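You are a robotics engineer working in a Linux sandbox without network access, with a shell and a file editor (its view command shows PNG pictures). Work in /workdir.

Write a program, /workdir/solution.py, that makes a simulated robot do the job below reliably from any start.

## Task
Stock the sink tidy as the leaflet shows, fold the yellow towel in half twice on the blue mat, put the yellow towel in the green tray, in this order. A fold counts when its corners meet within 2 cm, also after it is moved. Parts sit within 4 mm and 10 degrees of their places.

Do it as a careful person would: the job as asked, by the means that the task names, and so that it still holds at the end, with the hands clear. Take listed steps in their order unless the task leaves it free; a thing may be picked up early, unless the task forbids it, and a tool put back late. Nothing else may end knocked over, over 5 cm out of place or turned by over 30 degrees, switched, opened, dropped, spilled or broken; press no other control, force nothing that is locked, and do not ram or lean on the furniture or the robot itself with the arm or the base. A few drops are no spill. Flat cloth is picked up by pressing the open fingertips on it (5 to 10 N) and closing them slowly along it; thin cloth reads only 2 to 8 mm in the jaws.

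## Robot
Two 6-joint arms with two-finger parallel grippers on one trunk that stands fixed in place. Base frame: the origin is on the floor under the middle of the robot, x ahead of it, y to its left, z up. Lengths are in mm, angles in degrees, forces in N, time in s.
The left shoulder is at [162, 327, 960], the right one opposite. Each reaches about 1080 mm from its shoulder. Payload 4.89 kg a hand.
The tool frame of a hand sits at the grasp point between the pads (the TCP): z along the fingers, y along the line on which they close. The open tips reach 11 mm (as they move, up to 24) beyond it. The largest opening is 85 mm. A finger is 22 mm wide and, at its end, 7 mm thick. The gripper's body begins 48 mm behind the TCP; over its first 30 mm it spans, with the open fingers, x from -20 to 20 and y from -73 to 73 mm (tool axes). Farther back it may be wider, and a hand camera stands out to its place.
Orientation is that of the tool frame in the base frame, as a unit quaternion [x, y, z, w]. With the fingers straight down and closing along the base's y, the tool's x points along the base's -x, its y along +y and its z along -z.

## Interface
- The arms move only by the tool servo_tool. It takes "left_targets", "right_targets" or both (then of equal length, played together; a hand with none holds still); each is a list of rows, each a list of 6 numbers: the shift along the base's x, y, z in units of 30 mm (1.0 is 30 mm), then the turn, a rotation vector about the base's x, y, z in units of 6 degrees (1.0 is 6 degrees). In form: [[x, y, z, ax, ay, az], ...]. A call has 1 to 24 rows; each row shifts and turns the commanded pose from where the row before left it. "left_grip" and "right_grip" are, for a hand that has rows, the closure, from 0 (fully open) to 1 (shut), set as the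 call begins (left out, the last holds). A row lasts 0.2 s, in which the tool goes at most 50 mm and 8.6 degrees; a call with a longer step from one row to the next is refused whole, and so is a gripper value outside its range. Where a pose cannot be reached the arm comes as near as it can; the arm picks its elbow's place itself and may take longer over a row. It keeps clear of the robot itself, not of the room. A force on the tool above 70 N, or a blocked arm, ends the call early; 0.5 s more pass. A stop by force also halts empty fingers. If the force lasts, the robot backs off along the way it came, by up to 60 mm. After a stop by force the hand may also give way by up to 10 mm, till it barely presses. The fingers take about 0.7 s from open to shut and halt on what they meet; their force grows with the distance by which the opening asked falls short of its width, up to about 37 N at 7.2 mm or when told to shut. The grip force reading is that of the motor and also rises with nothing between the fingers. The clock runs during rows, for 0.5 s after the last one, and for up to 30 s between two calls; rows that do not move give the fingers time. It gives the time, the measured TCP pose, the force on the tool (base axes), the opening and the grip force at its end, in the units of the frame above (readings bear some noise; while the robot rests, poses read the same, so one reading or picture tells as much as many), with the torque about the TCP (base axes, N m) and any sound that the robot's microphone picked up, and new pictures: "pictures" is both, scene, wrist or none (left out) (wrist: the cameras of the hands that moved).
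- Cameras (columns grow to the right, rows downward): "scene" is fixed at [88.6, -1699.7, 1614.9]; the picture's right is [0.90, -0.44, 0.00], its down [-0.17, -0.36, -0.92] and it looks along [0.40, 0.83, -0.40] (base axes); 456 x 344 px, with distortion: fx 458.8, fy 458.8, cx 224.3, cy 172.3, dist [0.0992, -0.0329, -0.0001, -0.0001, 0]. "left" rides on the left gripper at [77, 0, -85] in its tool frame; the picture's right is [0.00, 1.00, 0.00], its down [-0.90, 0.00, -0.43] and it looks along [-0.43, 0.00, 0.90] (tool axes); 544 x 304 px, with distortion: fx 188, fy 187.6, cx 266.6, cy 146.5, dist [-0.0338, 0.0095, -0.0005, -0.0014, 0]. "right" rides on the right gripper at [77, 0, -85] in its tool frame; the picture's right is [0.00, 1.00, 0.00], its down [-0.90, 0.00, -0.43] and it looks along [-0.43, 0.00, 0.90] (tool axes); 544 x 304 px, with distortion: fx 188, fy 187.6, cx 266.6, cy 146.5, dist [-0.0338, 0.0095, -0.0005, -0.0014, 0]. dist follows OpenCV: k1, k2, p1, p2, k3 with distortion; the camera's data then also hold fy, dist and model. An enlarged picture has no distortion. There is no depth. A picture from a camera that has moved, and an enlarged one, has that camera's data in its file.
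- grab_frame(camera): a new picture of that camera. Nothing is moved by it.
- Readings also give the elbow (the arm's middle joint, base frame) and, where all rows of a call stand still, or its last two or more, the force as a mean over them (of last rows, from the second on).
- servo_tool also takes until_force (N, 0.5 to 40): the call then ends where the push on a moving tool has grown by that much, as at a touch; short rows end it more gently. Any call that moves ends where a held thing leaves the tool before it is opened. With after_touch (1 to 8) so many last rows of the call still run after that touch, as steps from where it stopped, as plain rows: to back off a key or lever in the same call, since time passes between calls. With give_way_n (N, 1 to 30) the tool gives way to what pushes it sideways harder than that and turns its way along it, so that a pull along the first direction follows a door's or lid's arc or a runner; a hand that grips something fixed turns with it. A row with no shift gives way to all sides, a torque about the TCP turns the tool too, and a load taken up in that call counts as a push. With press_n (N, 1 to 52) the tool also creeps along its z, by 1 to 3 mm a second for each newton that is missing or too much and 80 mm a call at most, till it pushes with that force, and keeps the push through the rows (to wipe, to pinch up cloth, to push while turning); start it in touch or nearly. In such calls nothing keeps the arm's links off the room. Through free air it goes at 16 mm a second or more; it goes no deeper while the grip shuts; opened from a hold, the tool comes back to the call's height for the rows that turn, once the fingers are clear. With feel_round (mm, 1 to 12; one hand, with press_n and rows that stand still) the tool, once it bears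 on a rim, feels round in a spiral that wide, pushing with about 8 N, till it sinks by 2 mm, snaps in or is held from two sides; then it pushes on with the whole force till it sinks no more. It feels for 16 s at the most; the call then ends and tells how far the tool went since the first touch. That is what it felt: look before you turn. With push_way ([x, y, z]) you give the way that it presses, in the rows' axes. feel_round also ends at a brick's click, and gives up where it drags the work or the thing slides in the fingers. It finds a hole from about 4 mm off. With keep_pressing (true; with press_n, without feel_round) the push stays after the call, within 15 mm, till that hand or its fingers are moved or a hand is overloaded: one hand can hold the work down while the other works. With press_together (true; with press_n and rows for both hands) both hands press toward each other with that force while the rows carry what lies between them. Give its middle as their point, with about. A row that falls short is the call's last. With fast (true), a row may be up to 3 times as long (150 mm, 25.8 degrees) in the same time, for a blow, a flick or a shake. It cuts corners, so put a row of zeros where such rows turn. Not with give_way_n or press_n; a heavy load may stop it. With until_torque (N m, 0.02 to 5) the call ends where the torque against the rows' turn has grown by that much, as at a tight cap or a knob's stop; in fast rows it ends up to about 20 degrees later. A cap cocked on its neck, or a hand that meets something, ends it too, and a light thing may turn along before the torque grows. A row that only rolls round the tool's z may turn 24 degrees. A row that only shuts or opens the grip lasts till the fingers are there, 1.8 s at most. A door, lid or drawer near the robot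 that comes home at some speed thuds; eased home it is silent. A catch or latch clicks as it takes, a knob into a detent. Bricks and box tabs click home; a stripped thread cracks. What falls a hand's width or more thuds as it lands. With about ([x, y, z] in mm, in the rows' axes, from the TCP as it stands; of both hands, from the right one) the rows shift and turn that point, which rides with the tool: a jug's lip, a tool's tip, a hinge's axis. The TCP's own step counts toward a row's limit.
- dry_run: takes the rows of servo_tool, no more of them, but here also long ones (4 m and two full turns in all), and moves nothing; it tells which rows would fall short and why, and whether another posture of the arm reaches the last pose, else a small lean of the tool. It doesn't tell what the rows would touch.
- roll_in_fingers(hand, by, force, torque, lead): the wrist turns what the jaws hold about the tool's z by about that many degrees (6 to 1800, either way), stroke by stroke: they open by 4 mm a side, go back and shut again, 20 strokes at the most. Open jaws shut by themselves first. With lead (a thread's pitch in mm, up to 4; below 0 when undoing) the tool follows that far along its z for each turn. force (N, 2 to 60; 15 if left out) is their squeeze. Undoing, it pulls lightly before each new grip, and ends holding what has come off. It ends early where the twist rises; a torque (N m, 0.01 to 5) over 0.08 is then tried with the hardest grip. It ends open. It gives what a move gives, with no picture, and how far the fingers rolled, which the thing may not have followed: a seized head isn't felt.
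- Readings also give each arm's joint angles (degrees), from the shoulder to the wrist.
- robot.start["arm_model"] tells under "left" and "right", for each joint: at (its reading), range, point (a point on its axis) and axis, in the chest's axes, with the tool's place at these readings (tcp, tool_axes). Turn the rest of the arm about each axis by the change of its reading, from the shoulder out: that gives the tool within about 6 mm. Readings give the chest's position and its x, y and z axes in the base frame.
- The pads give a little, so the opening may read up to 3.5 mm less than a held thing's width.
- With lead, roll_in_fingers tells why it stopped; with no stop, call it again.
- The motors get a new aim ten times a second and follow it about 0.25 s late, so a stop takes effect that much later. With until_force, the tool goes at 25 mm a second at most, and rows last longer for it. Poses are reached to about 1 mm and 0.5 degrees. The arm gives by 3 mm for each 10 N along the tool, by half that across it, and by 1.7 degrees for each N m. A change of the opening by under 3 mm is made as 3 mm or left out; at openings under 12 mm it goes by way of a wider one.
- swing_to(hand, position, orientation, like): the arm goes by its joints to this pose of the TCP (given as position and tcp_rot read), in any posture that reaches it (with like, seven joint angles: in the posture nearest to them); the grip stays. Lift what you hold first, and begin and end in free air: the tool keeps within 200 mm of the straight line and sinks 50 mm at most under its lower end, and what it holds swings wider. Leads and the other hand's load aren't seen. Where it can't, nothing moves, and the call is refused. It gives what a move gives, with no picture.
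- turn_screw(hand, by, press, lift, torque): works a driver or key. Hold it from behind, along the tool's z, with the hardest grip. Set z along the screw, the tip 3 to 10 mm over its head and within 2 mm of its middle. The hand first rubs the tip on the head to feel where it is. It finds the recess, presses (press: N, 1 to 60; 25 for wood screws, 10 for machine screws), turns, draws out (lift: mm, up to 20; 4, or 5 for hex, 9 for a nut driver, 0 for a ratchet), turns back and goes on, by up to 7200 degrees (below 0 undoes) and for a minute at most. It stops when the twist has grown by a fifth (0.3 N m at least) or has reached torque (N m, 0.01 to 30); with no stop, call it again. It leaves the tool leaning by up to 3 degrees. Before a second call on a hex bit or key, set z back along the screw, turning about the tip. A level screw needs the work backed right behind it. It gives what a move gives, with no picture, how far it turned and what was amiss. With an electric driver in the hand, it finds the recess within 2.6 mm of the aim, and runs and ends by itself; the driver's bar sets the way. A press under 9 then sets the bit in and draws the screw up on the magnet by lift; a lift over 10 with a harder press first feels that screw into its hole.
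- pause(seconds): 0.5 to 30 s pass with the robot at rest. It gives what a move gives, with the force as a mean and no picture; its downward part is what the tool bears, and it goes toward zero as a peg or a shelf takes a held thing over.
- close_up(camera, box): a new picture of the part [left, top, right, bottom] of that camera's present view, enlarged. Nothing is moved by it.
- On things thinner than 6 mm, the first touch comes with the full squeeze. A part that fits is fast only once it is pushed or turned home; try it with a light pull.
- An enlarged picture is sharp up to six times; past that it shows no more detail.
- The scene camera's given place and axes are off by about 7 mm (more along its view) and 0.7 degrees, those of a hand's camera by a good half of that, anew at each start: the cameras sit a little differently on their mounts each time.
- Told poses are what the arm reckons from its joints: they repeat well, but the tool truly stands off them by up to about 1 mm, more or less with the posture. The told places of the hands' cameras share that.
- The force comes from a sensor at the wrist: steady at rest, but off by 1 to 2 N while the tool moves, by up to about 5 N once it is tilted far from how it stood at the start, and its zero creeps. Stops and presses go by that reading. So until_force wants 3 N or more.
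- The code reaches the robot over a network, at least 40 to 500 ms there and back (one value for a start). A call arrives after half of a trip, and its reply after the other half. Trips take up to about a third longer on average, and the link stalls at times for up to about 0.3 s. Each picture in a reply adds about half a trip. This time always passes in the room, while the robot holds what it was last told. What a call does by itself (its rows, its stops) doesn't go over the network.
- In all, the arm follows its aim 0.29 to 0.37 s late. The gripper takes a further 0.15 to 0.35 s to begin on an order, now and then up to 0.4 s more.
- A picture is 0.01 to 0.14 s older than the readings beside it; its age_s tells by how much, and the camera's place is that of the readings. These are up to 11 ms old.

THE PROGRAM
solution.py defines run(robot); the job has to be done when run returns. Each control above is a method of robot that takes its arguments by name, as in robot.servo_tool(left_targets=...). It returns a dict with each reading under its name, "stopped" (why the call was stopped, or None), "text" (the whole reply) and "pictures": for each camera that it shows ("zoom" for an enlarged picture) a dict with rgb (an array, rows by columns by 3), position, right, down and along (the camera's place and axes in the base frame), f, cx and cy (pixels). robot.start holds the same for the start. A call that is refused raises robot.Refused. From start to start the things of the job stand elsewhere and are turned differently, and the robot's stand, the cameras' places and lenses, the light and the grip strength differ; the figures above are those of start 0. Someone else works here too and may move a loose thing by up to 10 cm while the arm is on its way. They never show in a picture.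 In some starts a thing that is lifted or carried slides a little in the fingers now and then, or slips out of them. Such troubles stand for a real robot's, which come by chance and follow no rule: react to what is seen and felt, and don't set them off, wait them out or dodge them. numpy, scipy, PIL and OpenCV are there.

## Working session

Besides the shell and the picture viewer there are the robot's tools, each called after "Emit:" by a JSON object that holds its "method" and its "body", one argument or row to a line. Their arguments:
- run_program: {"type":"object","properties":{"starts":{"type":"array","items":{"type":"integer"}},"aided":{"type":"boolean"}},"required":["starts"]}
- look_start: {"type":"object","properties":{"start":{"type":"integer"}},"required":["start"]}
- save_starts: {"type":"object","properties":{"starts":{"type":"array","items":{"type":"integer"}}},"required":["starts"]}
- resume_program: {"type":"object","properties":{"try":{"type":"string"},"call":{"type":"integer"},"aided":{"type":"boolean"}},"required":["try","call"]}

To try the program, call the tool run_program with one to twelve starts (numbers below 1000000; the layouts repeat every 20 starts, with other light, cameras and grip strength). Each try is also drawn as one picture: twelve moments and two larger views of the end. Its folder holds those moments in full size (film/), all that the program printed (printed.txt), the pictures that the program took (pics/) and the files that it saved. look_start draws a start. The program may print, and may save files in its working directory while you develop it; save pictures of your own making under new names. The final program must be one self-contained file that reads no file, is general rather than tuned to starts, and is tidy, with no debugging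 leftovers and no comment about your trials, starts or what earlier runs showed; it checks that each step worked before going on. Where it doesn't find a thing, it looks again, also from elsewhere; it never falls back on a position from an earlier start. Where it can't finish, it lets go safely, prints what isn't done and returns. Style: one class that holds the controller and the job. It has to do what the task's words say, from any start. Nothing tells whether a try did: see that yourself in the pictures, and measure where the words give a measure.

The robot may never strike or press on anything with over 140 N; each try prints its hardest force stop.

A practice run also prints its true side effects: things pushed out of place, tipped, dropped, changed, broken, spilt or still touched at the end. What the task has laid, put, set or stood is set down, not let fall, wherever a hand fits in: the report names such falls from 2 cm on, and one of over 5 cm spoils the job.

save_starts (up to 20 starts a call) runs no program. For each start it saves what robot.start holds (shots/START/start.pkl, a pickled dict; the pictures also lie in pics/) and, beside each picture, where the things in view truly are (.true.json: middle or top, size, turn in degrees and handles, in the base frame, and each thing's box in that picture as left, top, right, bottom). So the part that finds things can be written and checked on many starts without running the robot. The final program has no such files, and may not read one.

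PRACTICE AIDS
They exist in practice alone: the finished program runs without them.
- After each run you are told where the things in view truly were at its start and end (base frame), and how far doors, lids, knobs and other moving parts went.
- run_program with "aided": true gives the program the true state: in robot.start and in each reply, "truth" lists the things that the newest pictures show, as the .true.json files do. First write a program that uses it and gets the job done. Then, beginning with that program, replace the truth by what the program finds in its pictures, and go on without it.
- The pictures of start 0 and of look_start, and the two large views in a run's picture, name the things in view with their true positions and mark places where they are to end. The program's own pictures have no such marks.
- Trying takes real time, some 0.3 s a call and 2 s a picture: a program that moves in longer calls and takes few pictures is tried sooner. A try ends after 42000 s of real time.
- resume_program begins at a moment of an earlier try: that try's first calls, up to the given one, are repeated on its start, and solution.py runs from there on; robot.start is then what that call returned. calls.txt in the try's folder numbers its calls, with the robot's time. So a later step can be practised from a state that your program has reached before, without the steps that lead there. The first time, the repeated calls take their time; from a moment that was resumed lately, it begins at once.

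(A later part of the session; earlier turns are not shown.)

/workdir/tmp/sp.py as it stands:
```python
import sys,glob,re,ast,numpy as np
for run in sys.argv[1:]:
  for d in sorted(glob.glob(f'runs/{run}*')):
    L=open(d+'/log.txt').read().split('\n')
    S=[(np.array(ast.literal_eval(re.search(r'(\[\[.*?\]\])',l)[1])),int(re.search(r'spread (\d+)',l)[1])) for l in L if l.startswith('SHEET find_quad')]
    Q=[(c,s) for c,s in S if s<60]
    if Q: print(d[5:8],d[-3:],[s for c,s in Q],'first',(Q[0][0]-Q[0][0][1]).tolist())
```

Emit:
{"method": "run_program", "body": {
  "starts": [532,533,535,536,538,540,541,542,545,546,549,551],
  "aided": true
}}

```text
start 532: the program ran to its end; ended at 569 s after 247 calls; force stops 0; side effects: none; picture: runs/084_start532/film.png
truly, at the start (base frame, mm): white sink tidy middle [805.0, 156.0, 762.0], turned -85.0 degrees; small dish soap bottle middle [923.0, 258.0, 808.0], turned -85.0 degrees; wooden palm brush middle [845.0, 252.0, 775.0], turned 95.0 degrees; black sink stopper middle [772.0, 245.0, 760.0], turned 95.0 degrees; blue scouring block middle [710.0, 240.0, 765.0], turned -85.0 degrees; pink soap bar middle [655.0, 235.0, 764.0], turned -85.0 degrees; yellow towel middle [837.0, -127.0, 760.0], its own corners [[784.0, -55.0, 743.0], [948.0, -44.0, 742.0], [913.0, -133.0, 767.0], [742.0, -211.0, 741.0]], 25% lying open; linen tray top [903.0, -398.0, 744.0], turned -106.0 degrees; small brown tray middle [799.0, 205.0, 746.0], turned -85.0 degrees
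truly, at the end (base frame, mm): white sink tidy middle [805.0, 156.0, 762.0], turned -85.0 degrees; small dish soap bottle middle [914.0, 166.0, 815.0], turned -85.0 degrees; wooden palm brush middle [851.0, 160.0, 782.0], turned 96.0 degrees; black sink stopper middle [793.0, 155.0, 767.0], turned 95.0 degrees; blue scouring block middle [741.0, 150.0, 772.0], turned -85.0 degrees; pink soap bar middle [690.0, 145.0, 771.0], turned -85.0 degrees; yellow towel middle [910.0, -407.0, 748.0], its own corners [[794.0, -443.0, 754.0], [797.0, -448.0, 745.0], [794.0, -444.0, 746.0], [798.0, -450.0, 755.0]], 27% lying open; blue mat top [860.0, -115.0, 740.0], turned -90.0 degrees; linen tray top [903.0, -398.0, 744.0], turned -106.0 degrees
Trying again: dropped brush 14.
  true [-1, 13] 0 765.0 up [13, 11]
  true [-1, 91] 0 744.0 up [1, 92]
Trying again: the block is no longer where it was.
  true [44, 106] 0 744.0 up [46, 108]

start 533: the program ran to its end; ended at 412 s after 226 calls; force stops 0; side effects: none; picture: runs/084_start533/film.png
truly, at the start (base frame, mm): white sink tidy middle [800.0, 115.0, 762.0], turned -92.0 degrees; small dish soap bottle middle [931.0, 202.0, 808.0], turned -92.0 degrees; wooden palm brush middle [853.0, 205.0, 775.0], turned 88.0 degrees; black sink stopper middle [779.0, 208.0, 760.0], turned 88.0 degrees; blue scouring block middle [717.0, 210.0, 765.0], turned -92.0 degrees; pink soap bar middle [662.0, 212.0, 764.0], turned -92.0 degrees; yellow towel middle [837.0, -178.0, 760.0], its own corners [[784.0, -105.0, 743.0], [948.0, -95.0, 742.0], [913.0, -183.0, 767.0], [741.0, -262.0, 741.0]], 25% lying open; linen tray top [801.0, -421.0, 744.0], turned -111.0 degrees; small brown tray middle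 [801.0, 165.0, 746.0], turned -92.0 degrees; green tray middle [801.0, -421.0, 754.0], turned -111.0 degrees
truly, at the end (base frame, mm): white sink tidy middle [801.0, 115.0, 762.0], turned -92.0 degrees; small dish soap bottle middle [911.0, 110.0, 815.0], turned -93.0 degrees; wooden palm brush middle [847.0, 112.0, 782.0], turned 88.0 degrees; black sink stopper middle [790.0, 115.0, 767.0], turned 88.0 degrees; blue scouring block middle [736.0, 117.0, 772.0], turned -92.0 degrees; pink soap bar middle [685.0, 118.0, 771.0], turned -92.0 degrees; yellow towel middle [808.0, -430.0, 748.0], its own corners [[693.0, -457.0, 755.0], [692.0, -463.0, 745.0], [691.0, -462.0, 748.0], [693.0, -463.0, 756.0]], 27% lying open; blue mat top [860.0, -165.0, 740.0], turned -90.0 degrees; linen tray top [801.0, -421.0, 744.0], turned -111.0 degrees
Trying again: dropped brush 14.
  true [2, 15] 0 765.0 up [12, 13]
  true [5, 92] 0 744.0 up [3, 91]

start 535: the program ran to its end; ended at 616 s after 273 calls; force stops 0; side effects: none; picture: runs/084_start535/film.png
truly, at the start (base frame, mm): white sink tidy middle [804.0, 208.0, 762.0], turned -97.0 degrees; small dish soap bottle middle [941.0, 284.0, 808.0], turned -97.0 degrees; wooden palm brush middle [864.0, 294.0, 775.0], turned 83.0 degrees; black sink stopper middle [790.0, 303.0, 760.0], turned 83.0 degrees; blue scouring block middle [729.0, 310.0, 765.0], turned -97.0 degrees; pink soap bar middle [674.0, 317.0, 764.0], turned -97.0 degrees; yellow towel middle [837.0, -77.0, 760.0], its own corners [[784.0, -5.0, 743.0], [948.0, 5.0, 742.0], [917.0, -87.0, 762.0], [742.0, -161.0, 741.0]], 25% lying open; linen tray top [882.0, -304.0, 744.0], turned -114.0 degrees; green tray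 middle [882.0, -304.0, 754.0], turned -114.0 degrees; small brown tray middle [809.0, 258.0, 746.0], turned -97.0 degrees
truly, at the end (base frame, mm): white sink tidy middle [805.0, 209.0, 762.0], turned -97.0 degrees; small dish soap bottle middle [913.0, 195.0, 815.0], turned -96.0 degrees; wooden palm brush middle [850.0, 203.0, 782.0], turned 76.0 degrees; black sink stopper middle [790.0, 210.0, 767.0], turned 82.0 degrees; blue scouring block middle [740.0, 216.0, 772.0], turned -96.0 degrees; pink soap bar middle [690.0, 222.0, 771.0], turned -97.0 degrees; yellow towel middle [934.0, -270.0, 757.0], its own corners [[789.0, -340.0, 745.0], [936.0, -213.0, 741.0], [990.0, -249.0, 741.0], [790.0, -346.0, 745.0]], 34% lying open; blue mat top [860.0, -65.0, 740.0], turned -90.0 degrees; linen tray top [888.0, -320.0, 744.0], turned -112.0 degrees
truly, parts that move: brown pizza box left lid wing turns from 90 (shut) to 0 (open) degrees: 0 at the start, 0 to 0 on the way, 0 at the end; brown pizza box lid flap turns from 90 (shut) to 0 (open) degrees: 0 at the start, 0 to 0 on the way, 0 at the end; brown pizza box lid turns from 90 (shut) to 0 (open) degrees: 0 at the start, 0 to 0 on the way, 0 at the end; brown pizza box right lid wing turns from 90 (shut) to 0 (open) degrees: 0 at the start, 0 to 0 on the way, 0 at the end
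Trying again: dropped brush 10.
  true [-1, -8] 30 749.0 lying [22, 5]
  true [4, 89] 0 744.0 up [5, 91]

start 536: the program ran to its end; ended at 604 s after 301 calls; force stops 0; side effects: none; picture: runs/084_start536/film.png
truly, at the start (base frame, mm): white sink tidy middle [842.0, 24.0, 762.0], turned -79.0 degrees; small dish soap bottle middle [950.0, 138.0, 808.0], turned -79.0 degrees; wooden palm brush middle [873.0, 124.0, 775.0], turned 101.0 degrees; black sink stopper middle [801.0, 110.0, 760.0], turned 101.0 degrees; blue scouring block middle [740.0, 99.0, 765.0], turned -79.0 degrees; pink soap bar middle [686.0, 89.0, 764.0], turned -79.0 degrees; yellow towel middle [837.0, -278.0, 760.0], its own corners [[784.0, -205.0, 743.0], [948.0, -195.0, 742.0], [913.0, -283.0, 767.0], [741.0, -362.0, 741.0]], 25% lying open; linen tray top [815.0, -530.0, 744.0], turned -87.0 degrees
truly, at the end (base frame, mm): white sink tidy middle [842.0, 24.0, 762.0], turned -79.0 degrees; small dish soap bottle middle [950.0, 44.0, 815.0], turned -80.0 degrees; wooden palm brush middle [888.0, 32.0, 782.0], turned 54.0 degrees; black sink stopper middle [831.0, 22.0, 767.0], turned 100.0 degrees; blue scouring block middle [779.0, 12.0, 772.0], turned -79.0 degrees; pink soap bar middle [727.0, 3.0, 771.0], turned -79.0 degrees; yellow towel middle [826.0, -540.0, 748.0], its own corners [[730.0, -610.0, 754.0], [733.0, -618.0, 745.0], [732.0, -614.0, 750.0], [732.0, -617.0, 754.0]], 27% lying open; blue mat top [860.0, -265.0, 740.0], turned -90.0 degrees; linen tray top [815.0, -530.0, 744.0], turned -87.0 degrees
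truly, parts that move: brown pizza box lid flap turns from 90 (shut) to 0 (open) degrees: 0 at the start, 0 to 0 on the way, 0 at the end; brown pizza box left lid wing turns from 90 (shut) to 0 (open) degrees: 0 at the start, 0 to 0 on the way, 0 at the end; brown pizza box lid turns from 90 (shut) to 0 (open) degrees: 0 at the start, 0 to 0 on the way, 0 at the end; brown pizza box right lid wing turns from 90 (shut) to 0 (open) degrees: 0 at the start, 0 to 0 on the way, 0 at the end
Trying again: the brush is no longer where it was.
  true [74, 101] 0 744.0 up [71, 100]
Trying again: dropped brush 14.
  true [-38, -23] 131 738.0 lying [-40, -27]
Trying again: the brush was not gripped.
  true [-208, -97] 106 719.0 lying [-206, -95]
Trying again: the brush was not gripped.
  true [-237, -165] 95 725.0 lying [-210, -164]

start 538: the program ran to its end; ended at 643 s after 324 calls; force stops 0; side effects: none; picture: runs/084_start538/film.png
truly, at the start (base frame, mm): white sink tidy middle [431.0, -6.0, 762.0], turned 3.0 degrees; small dish soap bottle middle [332.0, 116.0, 808.0], turned 3.0 degrees; wooden palm brush middle [336.0, 38.0, 775.0], turned -177.0 degrees; black sink stopper middle [340.0, -36.0, 760.0], turned -177.0 degrees; blue scouring block middle [343.0, -97.0, 765.0], turned 3.0 degrees; pink soap bar middle [346.0, -152.0, 764.0], turned 3.0 degrees; yellow towel middle [728.0, -13.0, 760.0], its own corners [[655.0, -66.0, 743.0], [645.0, 98.0, 742.0], [733.0, 63.0, 767.0], [812.0, -109.0, 741.0]], 25% lying open; blue mat top [715.0, 10.0, 740.0], turned 0.0 degrees; linen tray top [1025.0, 1.0, 744.0], turned -13.0 degrees; sink tidy leaflet middle [453.0, 357.0, 873.0], turned -3.0 degrees; pizza box leaflet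 middle [920.0, 368.0, 873.0], turned 0.0 degrees; small brown tray middle [381.0, -9.0, 746.0], turned 3.0 degrees
truly, at the end (base frame, mm): white sink tidy middle [431.0, -5.0, 762.0], turned 3.0 degrees; small dish soap bottle middle [425.0, 103.0, 815.0], turned 4.0 degrees; wooden palm brush middle [429.0, 41.0, 782.0], turned 180.0 degrees; black sink stopper middle [432.0, -17.0, 767.0], turned -177.0 degrees; blue scouring block middle [433.0, -70.0, 772.0], turned 2.0 degrees; pink soap bar middle [436.0, -120.0, 771.0], turned 2.0 degrees; yellow towel middle [1034.0, 9.0, 754.0], its own corners [[1067.0, -102.0, 753.0], [1076.0, -98.0, 745.0], [1077.0, -103.0, 748.0], [1074.0, -101.0, 754.0]], 25% lying open; blue mat top [715.0, 10.0, 740.0], turned 0.0 degrees; linen tray top [1025.0, 1.0, 744.0], turned -13.0 degrees; sink tidy leaflet middle [453.0, 357.0, 873.0], turned -3.0 degrees
Trying again: the brush is no longer where it was.
  true [49, 78] 0 744.0 up [49, 74]
Trying again: dropped brush 13.
  true [-4, -2] 29 747.0 lying [-3, 5]
  true [51, 91] 0 744.0 up [50, 87]
Trying again: the soap does not go into its socket.
  true [-27, 92] 0 744.0 up [-27, 90]

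start 540: the program ran to its end; ended at 586 s after 277 calls; force stops 0; side effects: none; picture: runs/084_start540/film.png
truly, at the start (base frame, mm): white sink tidy middle [868.0, 110.0, 762.0], turned -85.0 degrees; small dish soap bottle middle [986.0, 213.0, 808.0], turned -85.0 degrees; wooden palm brush middle [908.0, 206.0, 775.0], turned 95.0 degrees; black sink stopper middle [835.0, 200.0, 760.0], turned 95.0 degrees; blue scouring block middle [773.0, 194.0, 765.0], turned -85.0 degrees; pink soap bar middle [718.0, 189.0, 764.0], turned -85.0 degrees; yellow towel middle [837.0, -178.0, 760.0], its own corners [[784.0, -105.0, 743.0], [948.0, -95.0, 742.0], [913.0, -183.0, 767.0], [741.0, -262.0, 741.0]], 25% lying open; linen tray top [834.0, -457.0, 744.0], turned -68.0 degrees; small brown tray middle [862.0, 160.0, 746.0], turned -85.0 degrees
truly, at the end (base frame, mm): white sink tidy middle [868.0, 110.0, 762.0], turned -85.0 degrees; small dish soap bottle middle [978.0, 120.0, 815.0], turned -85.0 degrees; wooden palm brush middle [914.0, 115.0, 782.0], turned 94.0 degrees; black sink stopper middle [856.0, 109.0, 767.0], turned 95.0 degrees; blue scouring block middle [803.0, 105.0, 772.0], turned -85.0 degrees; pink soap bar middle [753.0, 101.0, 771.0], turned -85.0 degrees; yellow towel middle [671.0, -230.0, 744.0], its own corners [[575.0, -289.0, 728.0], [574.0, -288.0, 719.0], [574.0, -286.0, 722.0], [649.0, -240.0, 743.0]], 25% lying open; blue mat top [860.0, -165.0, 740.0], turned -90.0 degrees; linen tray top [834.0, -457.0, 744.0], turned -68.0 degrees
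Trying again: dropped brush 12.
  true [2, 13] 0 765.0 up [14, 9]
  true [5, 93] 0 744.0 up [3, 92]
Not done: putting the towel into the green tray (the towel's four corners were not gripped).

start 541: the program ran to its end; ended at 488 s after 256 calls; force stops 0; side effects: none; picture: runs/084_start541/film.png
truly, at the start (base frame, mm): white sink tidy middle [856.0, 110.0, 762.0], turned -91.0 degrees; small dish soap bottle middle [985.0, 199.0, 808.0], turned -91.0 degrees; wooden palm brush middle [907.0, 201.0, 775.0], turned 89.0 degrees; black sink stopper middle [833.0, 202.0, 760.0], turned 89.0 degrees; blue scouring block middle [771.0, 203.0, 765.0], turned -91.0 degrees; pink soap bar middle [716.0, 204.0, 764.0], turned -91.0 degrees; yellow towel middle [837.0, -178.0, 760.0], its own corners [[784.0, -105.0, 743.0], [948.0, -95.0, 742.0], [913.0, -183.0, 767.0], [741.0, -262.0, 741.0]], 25% lying open; linen tray top [805.0, -458.0, 744.0], turned -75.0 degrees; green tray middle [805.0, -458.0, 754.0], turned -75.0 degrees; small brown tray middle [856.0, 160.0, 746.0], turned -91.0 degrees
truly, at the end (base frame, mm): white sink tidy middle [856.0, 110.0, 762.0], turned -91.0 degrees; small dish soap bottle middle [965.0, 108.0, 815.0], turned -91.0 degrees; wooden palm brush middle [902.0, 109.0, 782.0], turned 88.0 degrees; black sink stopper middle [844.0, 110.0, 767.0], turned 87.0 degrees; blue scouring block middle [792.0, 111.0, 772.0], turned -92.0 degrees; pink soap bar middle [741.0, 112.0, 771.0], turned -91.0 degrees; yellow towel middle [816.0, -468.0, 748.0], its own corners [[737.0, -553.0, 754.0], [738.0, -566.0, 745.0], [740.0, -564.0, 747.0], [744.0, -558.0, 756.0]], 27% lying open; blue mat top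 [860.0, -165.0, 740.0], turned -90.0 degrees; linen tray top [805.0, -458.0, 744.0], turned -75.0 degrees
Trying again: the stopper is no longer where it was.
  true [60, 98] 0 744.0 up [57, 97]
Trying again: the block slipped out of the fingers.
  true [-18, 90] 0 744.0 up [-19, 90]
Trying again: the block was not gripped.
  true [-18, 90] 0 744.0 up [-19, 91]
Trying again: the block slipped out of the fingers.
  true [-17, 94] 0 744.0 up [-17, 93]
Trying again: dropped soap 7.
  true [-1, 7] 0 765.0 up [-1, 12]
  true [-26, 92] 0 744.0 up [-28, 92]

start 542: the program ran to its end; ended at 512 s after 250 calls; force stops 0; side effects: none; picture: runs/084_start542/film.png
truly, at the start (base frame, mm): white sink tidy middle [844.0, 131.0, 762.0], turned -101.0 degrees; small dish soap bottle middle [987.0, 197.0, 808.0], turned -101.0 degrees; wooden palm brush middle [910.0, 212.0, 775.0], turned 79.0 degrees; black sink stopper middle [837.0, 226.0, 760.0], turned 79.0 degrees; blue scouring block middle [776.0, 237.0, 765.0], turned -101.0 degrees; pink soap bar middle [722.0, 248.0, 764.0], turned -101.0 degrees; yellow towel middle [837.0, -178.0, 760.0], its own corners [[784.0, -105.0, 743.0], [948.0, -95.0, 742.0], [913.0, -183.0, 767.0], [741.0, -262.0, 741.0]], 25% lying open; linen tray top [798.0, -419.0, 744.0], turned -96.0 degrees; green tray middle [798.0, -419.0, 754.0], turned -96.0 degrees
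truly, at the end (base frame, mm): white sink tidy middle [845.0, 131.0, 762.0], turned -101.0 degrees; small dish soap bottle middle [952.0, 110.0, 815.0], turned -101.0 degrees; wooden palm brush middle [890.0, 122.0, 782.0], turned 80.0 degrees; black sink stopper middle [833.0, 132.0, 767.0], turned 79.0 degrees; blue scouring block middle [781.0, 142.0, 772.0], turned -101.0 degrees; pink soap bar middle [731.0, 152.0, 771.0], turned -101.0 degrees; yellow towel middle [809.0, -434.0, 748.0], its own corners [[703.0, -485.0, 754.0], [702.0, -490.0, 745.0], [700.0, -491.0, 747.0], [701.0, -491.0, 756.0]], 27% lying open; blue mat top [860.0, -165.0, 740.0], turned -90.0 degrees; linen tray top [798.0, -419.0, 744.0], turned -96.0 degrees
truly, parts that move: brown pizza box lid flap turns from 90 (shut) to 0 (open) degrees: 0 at the start, 0 to 0 on the way, 0 at the end
Trying again: dropped brush 11.
  true [0, 13] 0 765.0 up [12, 11]
  true [1, 93] 0 744.0 up [3, 92]

start 545: the program ran to its end; ended at 427 s after 222 calls; force stops 0; side effects: none; picture: runs/084_start545/film.png
truly, at the start (base frame, mm): white sink tidy middle [838.0, 19.0, 762.0], turned -87.0 degrees; small dish soap bottle middle [960.0, 118.0, 808.0], turned -87.0 degrees; wooden palm brush middle [882.0, 114.0, 775.0], turned 93.0 degrees; black sink stopper middle [809.0, 110.0, 760.0], turned 93.0 degrees; blue scouring block middle [747.0, 107.0, 765.0], turned -87.0 degrees; pink soap bar middle [692.0, 104.0, 764.0], turned -87.0 degrees; yellow towel middle [837.0, -278.0, 760.0], its own corners [[784.0, -205.0, 743.0], [948.0, -195.0, 742.0], [913.0, -283.0, 767.0], [741.0, -362.0, 741.0]], 25% lying open; linen tray top [819.0, -537.0, 744.0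], turned -114.0 degrees; green tray middle [819.0, -537.0, 754.0], turned -114.0 degrees; small brown tray middle [835.0, 69.0, 746.0], turned -87.0 degrees
truly, at the end (base frame, mm): white sink tidy middle [838.0, 20.0, 762.0], turned -87.0 degrees; small dish soap bottle middle [946.0, 27.0, 815.0], turned -87.0 degrees; wooden palm brush middle [884.0, 23.0, 782.0], turned 86.0 degrees; black sink stopper middle [826.0, 20.0, 767.0], turned 93.0 degrees; blue scouring block middle [774.0, 16.0, 772.0], turned -87.0 degrees; pink soap bar middle [723.0, 14.0, 771.0], turned -87.0 degrees; yellow towel middle [824.0, -546.0, 748.0], its own corners [[704.0, -569.0, 755.0], [708.0, -571.0, 745.0], [706.0, -572.0, 747.0], [703.0, -574.0, 755.0]], 27% lying open; blue mat top [860.0, -265.0, 740.0], turned -90.0 degrees; linen tray top [819.0, -537.0, 744.0], turned -114.0 degrees
truly, parts that move: brown pizza box lid flap turns from 90 (shut) to 0 (open) degrees: 0 at the start, 0 to 0 on the way, 0 at the end; brown pizza box left lid wing turns from 90 (shut) to 0 (open) degrees: 0 at the start, 0 to 0 on the way, 0 at the end; brown pizza box lid turns from 90 (shut) to 0 (open) degrees: 0 at the start, 0 to 0 on the way, 0 at the end; brown pizza box right lid wing turns from 90 (shut) to 0 (open) degrees: 0 at the start, 0 to 0 on the way, 0 at the end
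Trying again: dropped brush 13.
  true [3, 6] 15 759.0 up [19, -6]
  true [8, 92] 0 744.0 up [7, 93]

start 546: the program ran to its end; ended at 573 s after 260 calls; force stops 0; side effects: none; picture: runs/084_start546/film.png
truly, at the start (base frame, mm): white sink tidy middle [424.0, 12.0, 762.0], turned 9.0 degrees; small dish soap bottle middle [313.0, 123.0, 808.0], turned 9.0 degrees; wooden palm brush middle [325.0, 46.0, 775.0], turned -171.0 degrees; black sink stopper middle [337.0, -27.0, 760.0], turned -171.0 degrees; blue scouring block middle [347.0, -88.0, 765.0], turned 9.0 degrees; pink soap bar middle [355.0, -142.0, 764.0], turned 9.0 degrees; yellow towel middle [728.0, -13.0, 760.0], its own corners [[655.0, -66.0, 743.0], [645.0, 98.0, 742.0], [733.0, 63.0, 767.0], [812.0, -109.0, 741.0]], 25% lying open; linen tray top [966.0, -46.0, 744.0], turned -3.0 degrees; sink tidy leaflet middle [457.0, 329.0, 873.0], turned -5.0 degrees; small brown tray middle [375.0, 3.0, 746.0], turned 9.0 degrees
truly, at the end (base frame, mm): white sink tidy middle [425.0, 13.0, 762.0], turned 9.0 degrees; small dish soap bottle middle [408.0, 121.0, 815.0], turned 8.0 degrees; wooden palm brush middle [417.0, 58.0, 782.0], turned -165.0 degrees; black sink stopper middle [427.0, 1.0, 767.0], turned -171.0 degrees; blue scouring block middle [436.0, -51.0, 772.0], turned 9.0 degrees; pink soap bar middle [443.0, -102.0, 771.0], turned 8.0 degrees; yellow towel middle [977.0, -41.0, 748.0], its own corners [[1022.0, -150.0, 754.0], [1028.0, -149.0, 745.0], [1029.0, -151.0, 748.0], [1028.0, -149.0, 756.0]], 27% lying open; blue mat top [715.0, 10.0, 740.0], turned 0.0 degrees; linen tray top [966.0, -46.0, 744.0], turned -3.0 degrees; sink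 tidy leaflet middle [457.0, 329.0, 873.0], turned -5.0 degrees
Trying again: dropped brush 12.
  true [0, -19] 52 751.0 lying [8, -26]
  true [18, 68] 106 723.0 lying [17, 67]

start 549: the program ran to its end; ended at 640 s after 290 calls; force stops 0; side effects: none; picture: runs/084_start549/film.png
truly, at the start (base frame, mm): white sink tidy middle [825.0, 176.0, 762.0], turned -85.0 degrees; small dish soap bottle middle [942.0, 280.0, 808.0], turned -85.0 degrees; wooden palm brush middle [865.0, 272.0, 775.0], turned 95.0 degrees; black sink stopper middle [791.0, 265.0, 760.0], turned 95.0 degrees; blue scouring block middle [729.0, 259.0, 765.0], turned -85.0 degrees; pink soap bar middle [674.0, 254.0, 764.0], turned -85.0 degrees; yellow towel middle [837.0, -128.0, 760.0], its own corners [[784.0, -55.0, 743.0], [948.0, -45.0, 742.0], [913.0, -133.0, 767.0], [741.0, -212.0, 741.0]], 25% lying open; linen tray top [814.0, -485.0, 744.0], turned -88.0 degrees; green tray middle [814.0, -485.0, 754.0], turned -88.0 degrees
truly, at the end (base frame, mm): white sink tidy middle [825.0, 175.0, 762.0], turned -85.0 degrees; small dish soap bottle middle [934.0, 184.0, 815.0], turned -15.0 degrees; wooden palm brush middle [871.0, 178.0, 782.0], turned 97.0 degrees; black sink stopper middle [813.0, 174.0, 767.0], turned 96.0 degrees; blue scouring block middle [760.0, 171.0, 772.0], turned -85.0 degrees; pink soap bar middle [709.0, 165.0, 771.0], turned -85.0 degrees; yellow towel middle [824.0, -486.0, 748.0], its own corners [[727.0, -555.0, 753.0], [730.0, -562.0, 745.0], [728.0, -559.0, 746.0], [730.0, -563.0, 755.0]], 27% lying open; blue mat top [860.0, -115.0, 740.0], turned -90.0 degrees; linen tray top [814.0, -485.0, 744.0],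 turned -88.0 degrees
Trying again: the bottle slipped out of the fingers.
  true [32, 66] 90 736.0 lying [31, 65]
Trying again: the bottle was not gripped.
  true [31, 74] 90 736.0 lying [30, 73]
Trying again: dropped brush 14.
  true [0, 14] 0 765.0 up [13, 11]
  true [1, 93] 0 744.0 up [1, 92]

start 551: the program ran to its end; ended at 463 s after 252 calls; force stops 0; side effects: none; picture: runs/084_start551/film.png
truly, at the start (base frame, mm): white sink tidy middle [829.0, 105.0, 762.0], turned -84.0 degrees; small dish soap bottle middle [946.0, 209.0, 808.0], turned -84.0 degrees; wooden palm brush middle [868.0, 202.0, 775.0], turned 96.0 degrees; black sink stopper middle [795.0, 194.0, 760.0], turned 96.0 degrees; blue scouring block middle [733.0, 188.0, 765.0], turned -84.0 degrees; pink soap bar middle [678.0, 182.0, 764.0], turned -84.0 degrees; yellow towel middle [837.0, -177.0, 760.0], its own corners [[784.0, -105.0, 743.0], [948.0, -94.0, 742.0], [913.0, -183.0, 767.0], [742.0, -261.0, 741.0]], 25% lying open; linen tray top [792.0, -416.0, 744.0], turned -105.0 degrees; green tray middle [792.0, -416.0, 754.0], turned -105.0 degrees; small brown tray middle [823.0, 155.0, 746.0], turned -84.0 degrees
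truly, at the end (base frame, mm): white sink tidy middle [829.0, 105.0, 762.0], turned -84.0 degrees; small dish soap bottle middle [938.0, 116.0, 815.0], turned -84.0 degrees; wooden palm brush middle [875.0, 109.0, 782.0], turned 96.0 degrees; black sink stopper middle [817.0, 103.0, 767.0], turned 96.0 degrees; blue scouring block middle [764.0, 98.0, 772.0], turned -84.0 degrees; pink soap bar middle [714.0, 93.0, 771.0], turned -84.0 degrees; yellow towel middle [674.0, -207.0, 745.0], its own corners [[582.0, -283.0, 743.0], [586.0, -274.0, 736.0], [584.0, -276.0, 737.0], [584.0, -292.0, 746.0]], 27% lying open; blue mat top [860.0, -165.0, 740.0], turned -90.0 degrees; linen tray top [792.0, -416.0, 744.0], turned -105.0 degrees
Trying again: dropped brush 15.
  true [0, 14] 0 765.0 up [8, 13]
  true [2, 91] 0 744.0 up [3, 92]
Not done: putting the towel into the green tray (the towel's four corners were not gripped).
```

```bash
cd /workdir; python3 tmp/ce.py 084 | cut -c1-150; python3 tmp/sp.py 084 | cut -c1-60; for s in 535 540 551; do echo == $s; awk '/^PEEK landed/{n++} n>=1' runs/084_start$s/log.txt | grep "^PEEK\|^SHEET\|^QUAD\|^SHOT\|mv scoop" | awk '/mv scoop/{printf "   scoop %s", $0; print ""; next} {print}' | sed -E "s/ +mv scoop [0-9.]+ \{'r': (\[[^]]*\])\}.*gap \[[0-9.]+, ([0-9.]+)\].*/ \1 \2/" | cut -c1-200 | head -42; done
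```

```text
084 532 mat   -2   -9    8    4  -12    8   -2   -2    2 (15) | held   -5   -6    8    1  -10    6 | tray   -4    4    9    2   -2   10   -4    3    1
084 533 mat   -1   -5   10   -2   -8    9   -2   -2    2 (12) | held   -1   -2    5   -2   -6    6 | tray   -1    6   10    1    0   11   -1    1    3
084 535 mat   -8   -8    9   -8  -11    8   -5   -3    2 (15) | held  -75 -179   46  -67 -184   45 | tray  -89 -173    4  -86 -178    4   64  -13    0
084 536 mat   -4   -1   11   -3   -3   10   -5    2    4 (12) | held   -5    1    5   -3   -3    5 | tray   -3    8    9   -1    1    9   -1    4    5
084 538 mat   -4   -2   10   -3   -4    9   -5   -6    3 (11) | held   -4    2    5   -4   -2    6 | tray   -6    8    8   -3    1    9   -5   -2    3
084 541 mat    1    5   10    6    3    9    2   -0    3 (12) | held   -2    6    2    4    1   -1 | tray    3   13    9    8    6   11    2    1    2
084 542 mat    1   -4   11   -1   -6   11   -3   -3    2 (13) | held    1   -3    4   -2   -6    6 | tray    1    5    9   -1   -1   11   -2   -1    2
084 545 mat   -7   -8   10   -8  -11   10   -5   -4    2 (17) | held   -7   -6   10   -8   -8   10 | tray   -4    0   10   -3   -5   10   -1   -2    2
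084 546 mat   -2   -6   10   -3   -8    9   -3   -5    2 (12) | held   -2   -0    7   -3   -4    8 | tray   -1    6    9    0    0   11   -2   -1    3
084 549 mat   -5   -6    8   -1  -11    9   -4   -1    2 (14) | held   -5   -2    8   -1   -9    8 | tray   -3    7    8   -0   -1   10   -2    3    1
084 532 [15, 14, 14, 12] first [[0, -9, 8], [0, 0, 0], [-2, 
084 533 [12, 11, 11, 12] first [[0, -5, 10], [0, 0, 0], [-2,
084 535 [15, 15, 16, 16, 16, 16, 24, 15] first [[-6, -10, 9]
084 536 [12, 9, 12] first [[-4, -2, 11], [0, 0, 0], [-5, 1, 
084 538 [11, 9, 13] first [[-4, -2, 10], [0, 0, 0], [-4, -6,
084 541 [12, 11, 16] first [[0, 5, 10], [0, 0, 0], [2, 0, 3]
084 542 [13, 13, 13, 11] first [[2, -4, 11], [0, 0, 0], [-2,
084 545 [17, 16, 12] first [[-6, -9, 10], [0, 0, 0], [-4, -5
084 546 [12, 12, 11] first [[-1, -6, 10], [0, 0, 0], [-2, -5
084 549 [14, 14, 11] first [[-4, -7, 8], [0, 0, 0], [-4, -2,
084 551 [30, 19, 19, 20] first [[4, -4, 29], [0, 0, 0], [-2,
== 535
PEEK landed [[3, -160, 9], [9, -150, 0], [5, -154, 2], [4, -162, 8]] 0.27
SHEET find_quad [[3, -160, 9], [9, -150, 0], [5, -154, 2], [4, -162, 8]] 0.27 d12,d03 6 2 spread 15 t 426.9 call 192
QUAD jut_out [[177, 23, 2], [211, -128, 7], [-31, -19, 3], [-2, -166, 5]]
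SHEET find_quad [[-4, -159, 9], [2, -149, 0], [-1, -153, 2], [-3, -161, 8]] 0.27 d12,d03 5 2 spread 15 t 439.4 call 198
QUAD jut_out [[168, 26, 2], [200, -122, 6], [-40, -18, 4], [-8, -165, 3]]
SHEET find_quad [[-11, -160, 9], [-6, -149, 0], [-9, -154, 2], [-10, -162, 8]] 0.27 d12,d03 6 2 spread 16 t 451.6 call 204
QUAD jut_out [[152, 33, 2], [190, -114, 6], [-54, -20, 3], [-17, -166, 3]]
SHEET find_quad [[-17, -163, 9], [-12, -152, 0], [-15, -157, 2], [-16, -165, 8]] 0.27 d12,d03 6 2 spread 16 t 464.0 call 210
QUAD jut_out [[129, 43, 2], [180, -100, 5], [-70, -26, 3], [-22, -169, 2]]
SHEET find_quad [[-21, -164, 9], [-16, -153, 0], [-19, -158, 1], [-20, -166, 8]] 0.27 d12,d03 6 2 spread 16 t 476.0 call 216
QUAD jut_out [[126, 42, 2], [178, -100, 6], [-71, -26, 2], [-26, -170, 3]]
SHEET find_quad [[-46, -146, -32], [-32, -138, -31], [-36, -143, -32], [-45, -148, -31]] 0.23 d12,d03 6 2 spread 16 t 488.6 call 222
QUAD jut_out [[112, 32, 3], [141, -116, 10], [-44, 6, 10], [-29, -148, 3]]
   scoop [623, -152, 721, 108, 49, 16] 72.4
   scoop [601, -152, 770, 108, 49, 16] 72.4
   scoop [592, -155, 770, 108, 49, 16] 48.4
   scoop [584, -157, 770, 108, 49, 16] 24.4
   scoop [584, -157, 770, 108, 49, 16] 3.2
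SHOT miss [[-62, -122, 45], [-37, -138, -29], [-42, -143, -29], [-35, -141, 29]] [('r', 0, [-6, 1, -29]), ('r', 3, [20, 2, -3])] 3.2 [-38, -120, 28] t 512.1 call 232
SHEET find_quad [[-55, -137, -31], [-31, -138, -32], [-34, -143, -33], [-41, -149, -34]] 0.23 d12,d03 6 19 spread 24 t 526.1 call 237
QUAD jut_out [[113, 32, 4], [141, -117, 11], [-41, 9, 8], [-30, -146, 10]]
   scoop [623, -151, 721, 107, 50, 15] 72.4
   scoop [600, -151, 770, 107, 50, 15] 72.4
   scoop [591, -153, 770, 107, 50, 15] 48.4
   scoop [583, -156, 770, 107, 50, 15] 24.4
   scoop [583, -156, 770, 107, 50, 15] 2.4
SHOT miss [[-39, -126, 30], [-36, -138, -31], [-40, -144, -31], [-46, -147, -33]] [('r', 0, [6, 1, -3])] 2.4 [-38, -119, 29] t 549.2 call 247
SHEET find_quad [[-45, -142, -34], [-32, -138, -32], [-37, -144, -32], [-43, -148, -34]] 0.23 d12,d03 8 6 spread 15 t 563.3 call 252
QUAD jut_out [[112, 32, 4], [140, -117, 11], [-40, 9, 8], [-30, -145, 4]]
   scoop [623, -151, 721, 107, 50, 16] 72.4
   scoop [599, -151, 770, 107, 50, 16] 72.4
   scoop [591, -154, 770, 107, 50, 16] 48.4
   scoop [582, -157, 770, 107, 50, 16] 24.4
   scoop [582, -157, 770, 107, 50, 16] 4.0
SHOT scoop [[-40, -133, 31], [-41, -138, -28], [-45, -144, -28], [-32, -137, 27]] [('r', 0, [13, 1, -6]), ('r', 3, [19, 0, 2])] 4.0 [-39, -119, 28] t 586.3 call 262
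PEEK put_in_tray_hang [[397, -260, 259], [352, -190, 0], [358, -209, 9], [402, -268, 258]] 0.13
PEEK put_in_tray_down [[178, -314, 46], [315, -177, 0], [369, -213, 0], [183, -322, 45]] 0.34
SHEET find_quad [[167, -303, 4], [315, -177, 0], [369, -213, 0], [168, -309, 4]] 0.34 d12,d03 65 6 spread 222 t 610.1 call 271
QUAD put_in_tray [[420, -260, 99], [329, -401, 2], [270, -178, 99], [159, -309, 5]]
PEEK layoff [[167, -303, 4], [315, -177, 0], [369, -213, 0], [168, -309, 4]] 0.34
== 540
PEEK landed [[25, -148, 3], [18, -145, 0], [15, -145, 2], [85, -75, 2]] 0.26
SHEET find_quad [[25, -148, 3], [18, -145, 0], [15, -145, 2], [85, -75, 2]] 0.26 d12,d03 4 94 spread 99 t 445.7 call 214
QUAD jut_out [[191, 39, 4], [220, -112, 12], [-18, -5, 4], [15, -151, 5]]
SHEET find_quad [[-35, -122, 2], [-39, -118, -1], [-42, -118, 0], [42, -67, 2]] 0.26 d12,d03 3 95 spread 98 t 457.7 call 220
QUAD jut_out [[172, 16, 4], [164, -138, 8], [-43, 28, 5], [-45, -123, 5]]
   scoop [625, -269, 721, -86, 52, 4] 72.0
   scoop [626, -269, 770, -86, 52, 4] 72.0
   scoop [617, -269, 770, -86, 52, 4] 47.9
   scoop [608, -270, 770, -86, 52, 4] 24.1
   scoop [608, -270, 770, -86, 52, 4] 3.2
SHOT miss [[-22, -118, 39], [-26, -110, 40], [-27, -109, 42], [42, -67, 2]] [('r', 0, [-19, 1, -16]), ('r', 1, [-11, -1, -19]), ('r', 2, [-10, 0, -21])] 3.2 [-11, -98, 29] t 477.6 call 229
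SHEET find_quad [[-37, -121, 1], [-40, -118, -2], [-43, -116, 0], [41, -67, 2]] 0.26 d12,d03 4 95 spread 97 t 489.5 call 233
QUAD jut_out [[172, 17, 4], [164, -138, 8], [-45, 28, 3], [-46, -122, 7]]
   scoop [625, -269, 721, -86, 52, 4] 72.4
   scoop [625, -269, 770, -86, 52, 4] 72.4
   scoop [617, -270, 770, -86, 52, 4] 48.2
   scoop [608, -270, 770, -86, 52, 4] 24.5
   scoop [608, -270, 770, -86, 52, 4] 3.2
SHOT miss [[-17, -118, 35], [-22, -111, 37], [-23, -110, 39], [42, -67, 2]] [('r', 0, [-19, 0, -9]), ('r', 1, [-12, -1, -14]), ('r', 2, [-11, 0, -16])] 3.2 [-12, -98, 29] t 509.8 call 242
SHEET find_quad [[-37, -121, 0], [-40, -118, -3], [-42, -116, -2], [41, -67, 2]] 0.26 d12,d03 3 95 spread 96 t 521.8 call 246
QUAD jut_out [[172, 17, 2], [164, -138, 8], [-44, 28, 5], [-43, -122, 5]]
SHEET find_quad [[-37, -121, -1], [-40, -118, -4], [-42, -116, -3], [41, -67, 2]] 0.26 d12,d03 3 95 spread 97 t 532.8 call 252
QUAD jut_out [[172, 17, 3], [165, -139, 7], [-43, 28, 2], [-44, -123, 5]]
SHEET find_quad [[-38, -121, -2], [-41, -118, -5], [-43, -116, -4], [40, -68, 2]] 0.26 d12,d03 3 94 spread 96 t 543.9 call 258
QUAD jut_out [[172, 16, 3], [163, -140, 7], [-43, 29, 2], [-44, -122, 5]]
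SHEET find_quad [[-45, -117, -13], [-45, -115, -21], [-47, -114, -20], [30, -68, 2]] 0.25 d12,d03 2 91 spread 92 t 555.3 call 264
QUAD jut_out [[165, 12, 4], [153, -143, 7], [-50, 30, 4], [-48, -120, 7]]
   scoop [625, -270, 721, -87, 52, 3] 72.0
   scoop [615, -270, 770, -87, 52, 3] 72.0
   scoop [607, -270, 770, -87, 52, 3] 47.9
   scoop [598, -271, 770, -87, 52, 3] 24.1
   scoop [598, -271, 770, -87, 52, 3] 3.2
SHOT miss [[-37, -110, 42], [-38, -108, 40], [-39, -106, 42], [31, -68, 2]] [('r', 0, [-10, 1, -21]), ('r', 1, [-8, -1, -20]), ('r', 2, [-6, 0, -22])] 3.2 [-22, -99, 29] t 575.4 call 273
PEEK layoff [[-44, -117, -13], [-45, -116, -22], [-45, -114, -19], [30, -68, 2]] 0.25
== 551
PEEK landed [[12, -148, 30], [8, -144, 1], [6, -146, 3], [9, -148, 28]] 0.26
SHEET find_quad [[12, -148, 30], [8, -144, 1], [6, -146, 3], [9, -148, 28]] 0.26 d12,d03 3 4 spread 30 t 372.7 call 201
QUAD jut_out [[196, 8, 3], [205, -158, 14], [-20, -14, 3], [0, -165, 4]]
SHEET find_quad [[-39, -136, 5], [-35, -126, -4], [-38, -128, -3], [-36, -142, 7]] 0.27 d12,d03 4 7 spread 19 t 384.6 call 208
QUAD jut_out [[156, 22, 3], [157, -142, 19], [-61, 7, 5], [-43, -146, 5]]
   scoop [626, -257, 721, -80, 51, 9] 72.5
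   scoop [618, -257, 770, -80, 51, 9] 72.5
   scoop [609, -259, 770, -80, 51, 9] 48.3
   scoop [601, -260, 770, -80, 51, 9] 24.4
   scoop [601, -260, 770, -80, 51, 9] 3.2
SHOT miss [[-26, -131, 35], [-35, -126, 6], [-26, -123, 32], [-26, -139, 34]] [('r', 0, [-18, 1, -10]), ('r', 1, [-11, -27, 1]), ('r', 2, [-10, -1, -7]), ('r', 3, [-26, -1, -10])] 3.2 [-21, -112, 28] 
SHEET find_quad [[-39, -135, 3], [-36, -126, -5], [-38, -128, -4], [-37, -142, 6]] 0.27 d12,d03 3 8 spread 19 t 410.2 call 223
QUAD jut_out [[156, 22, 3], [155, -143, 20], [-63, 6, 6], [-41, -147, 4]]
   scoop [626, -255, 721, -81, 51, 8] 72.0
   scoop [616, -255, 770, -81, 51, 8] 72.0
   scoop [607, -257, 770, -81, 51, 8] 48.1
   scoop [599, -258, 770, -81, 51, 8] 23.9
   scoop [599, -258, 770, -81, 51, 8] 3.2
SHOT miss [[-28, -131, 36], [-36, -126, 5], [-27, -123, 32], [-27, -140, 35]] [('r', 0, [-20, 0, -11]), ('r', 1, [-14, -28, 3]), ('r', 2, [-12, -1, -6]), ('r', 3, [-29, -1, -10])] 3.2 [-23, -110, 29] 
SHEET find_quad [[-40, -135, 3], [-36, -126, -5], [-38, -128, -4], [-38, -143, 6]] 0.27 d12,d03 3 9 spread 20 t 435.8 call 238
QUAD jut_out [[156, 22, 2], [155, -144, 20], [-63, 5, 6], [-42, -147, 3]]
   scoop [626, -256, 721, -81, 51, 8] 72.5
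   scoop [616, -256, 770, -81, 51, 8] 72.5
   scoop [607, -258, 770, -81, 51, 8] 48.3
   scoop [599, -259, 770, -81, 51, 8] 24.4
   scoop [599, -259, 770, -81, 51, 8] 3.2
SHOT miss [[-28, -132, 35], [-36, -126, 4], [-26, -124, 31], [-27, -141, 34]] [('r', 0, [-19, 1, -10]), ('r', 1, [-12, -28, 3]), ('r', 2, [-12, -1, -5]), ('r', 3, [-28, 0, -10])] 3.2 [-23, -112, 28] t
PEEK layoff [[-40, -135, 2], [-36, -126, -5], [-38, -128, -4], [-38, -144, 5]] 0.27
```

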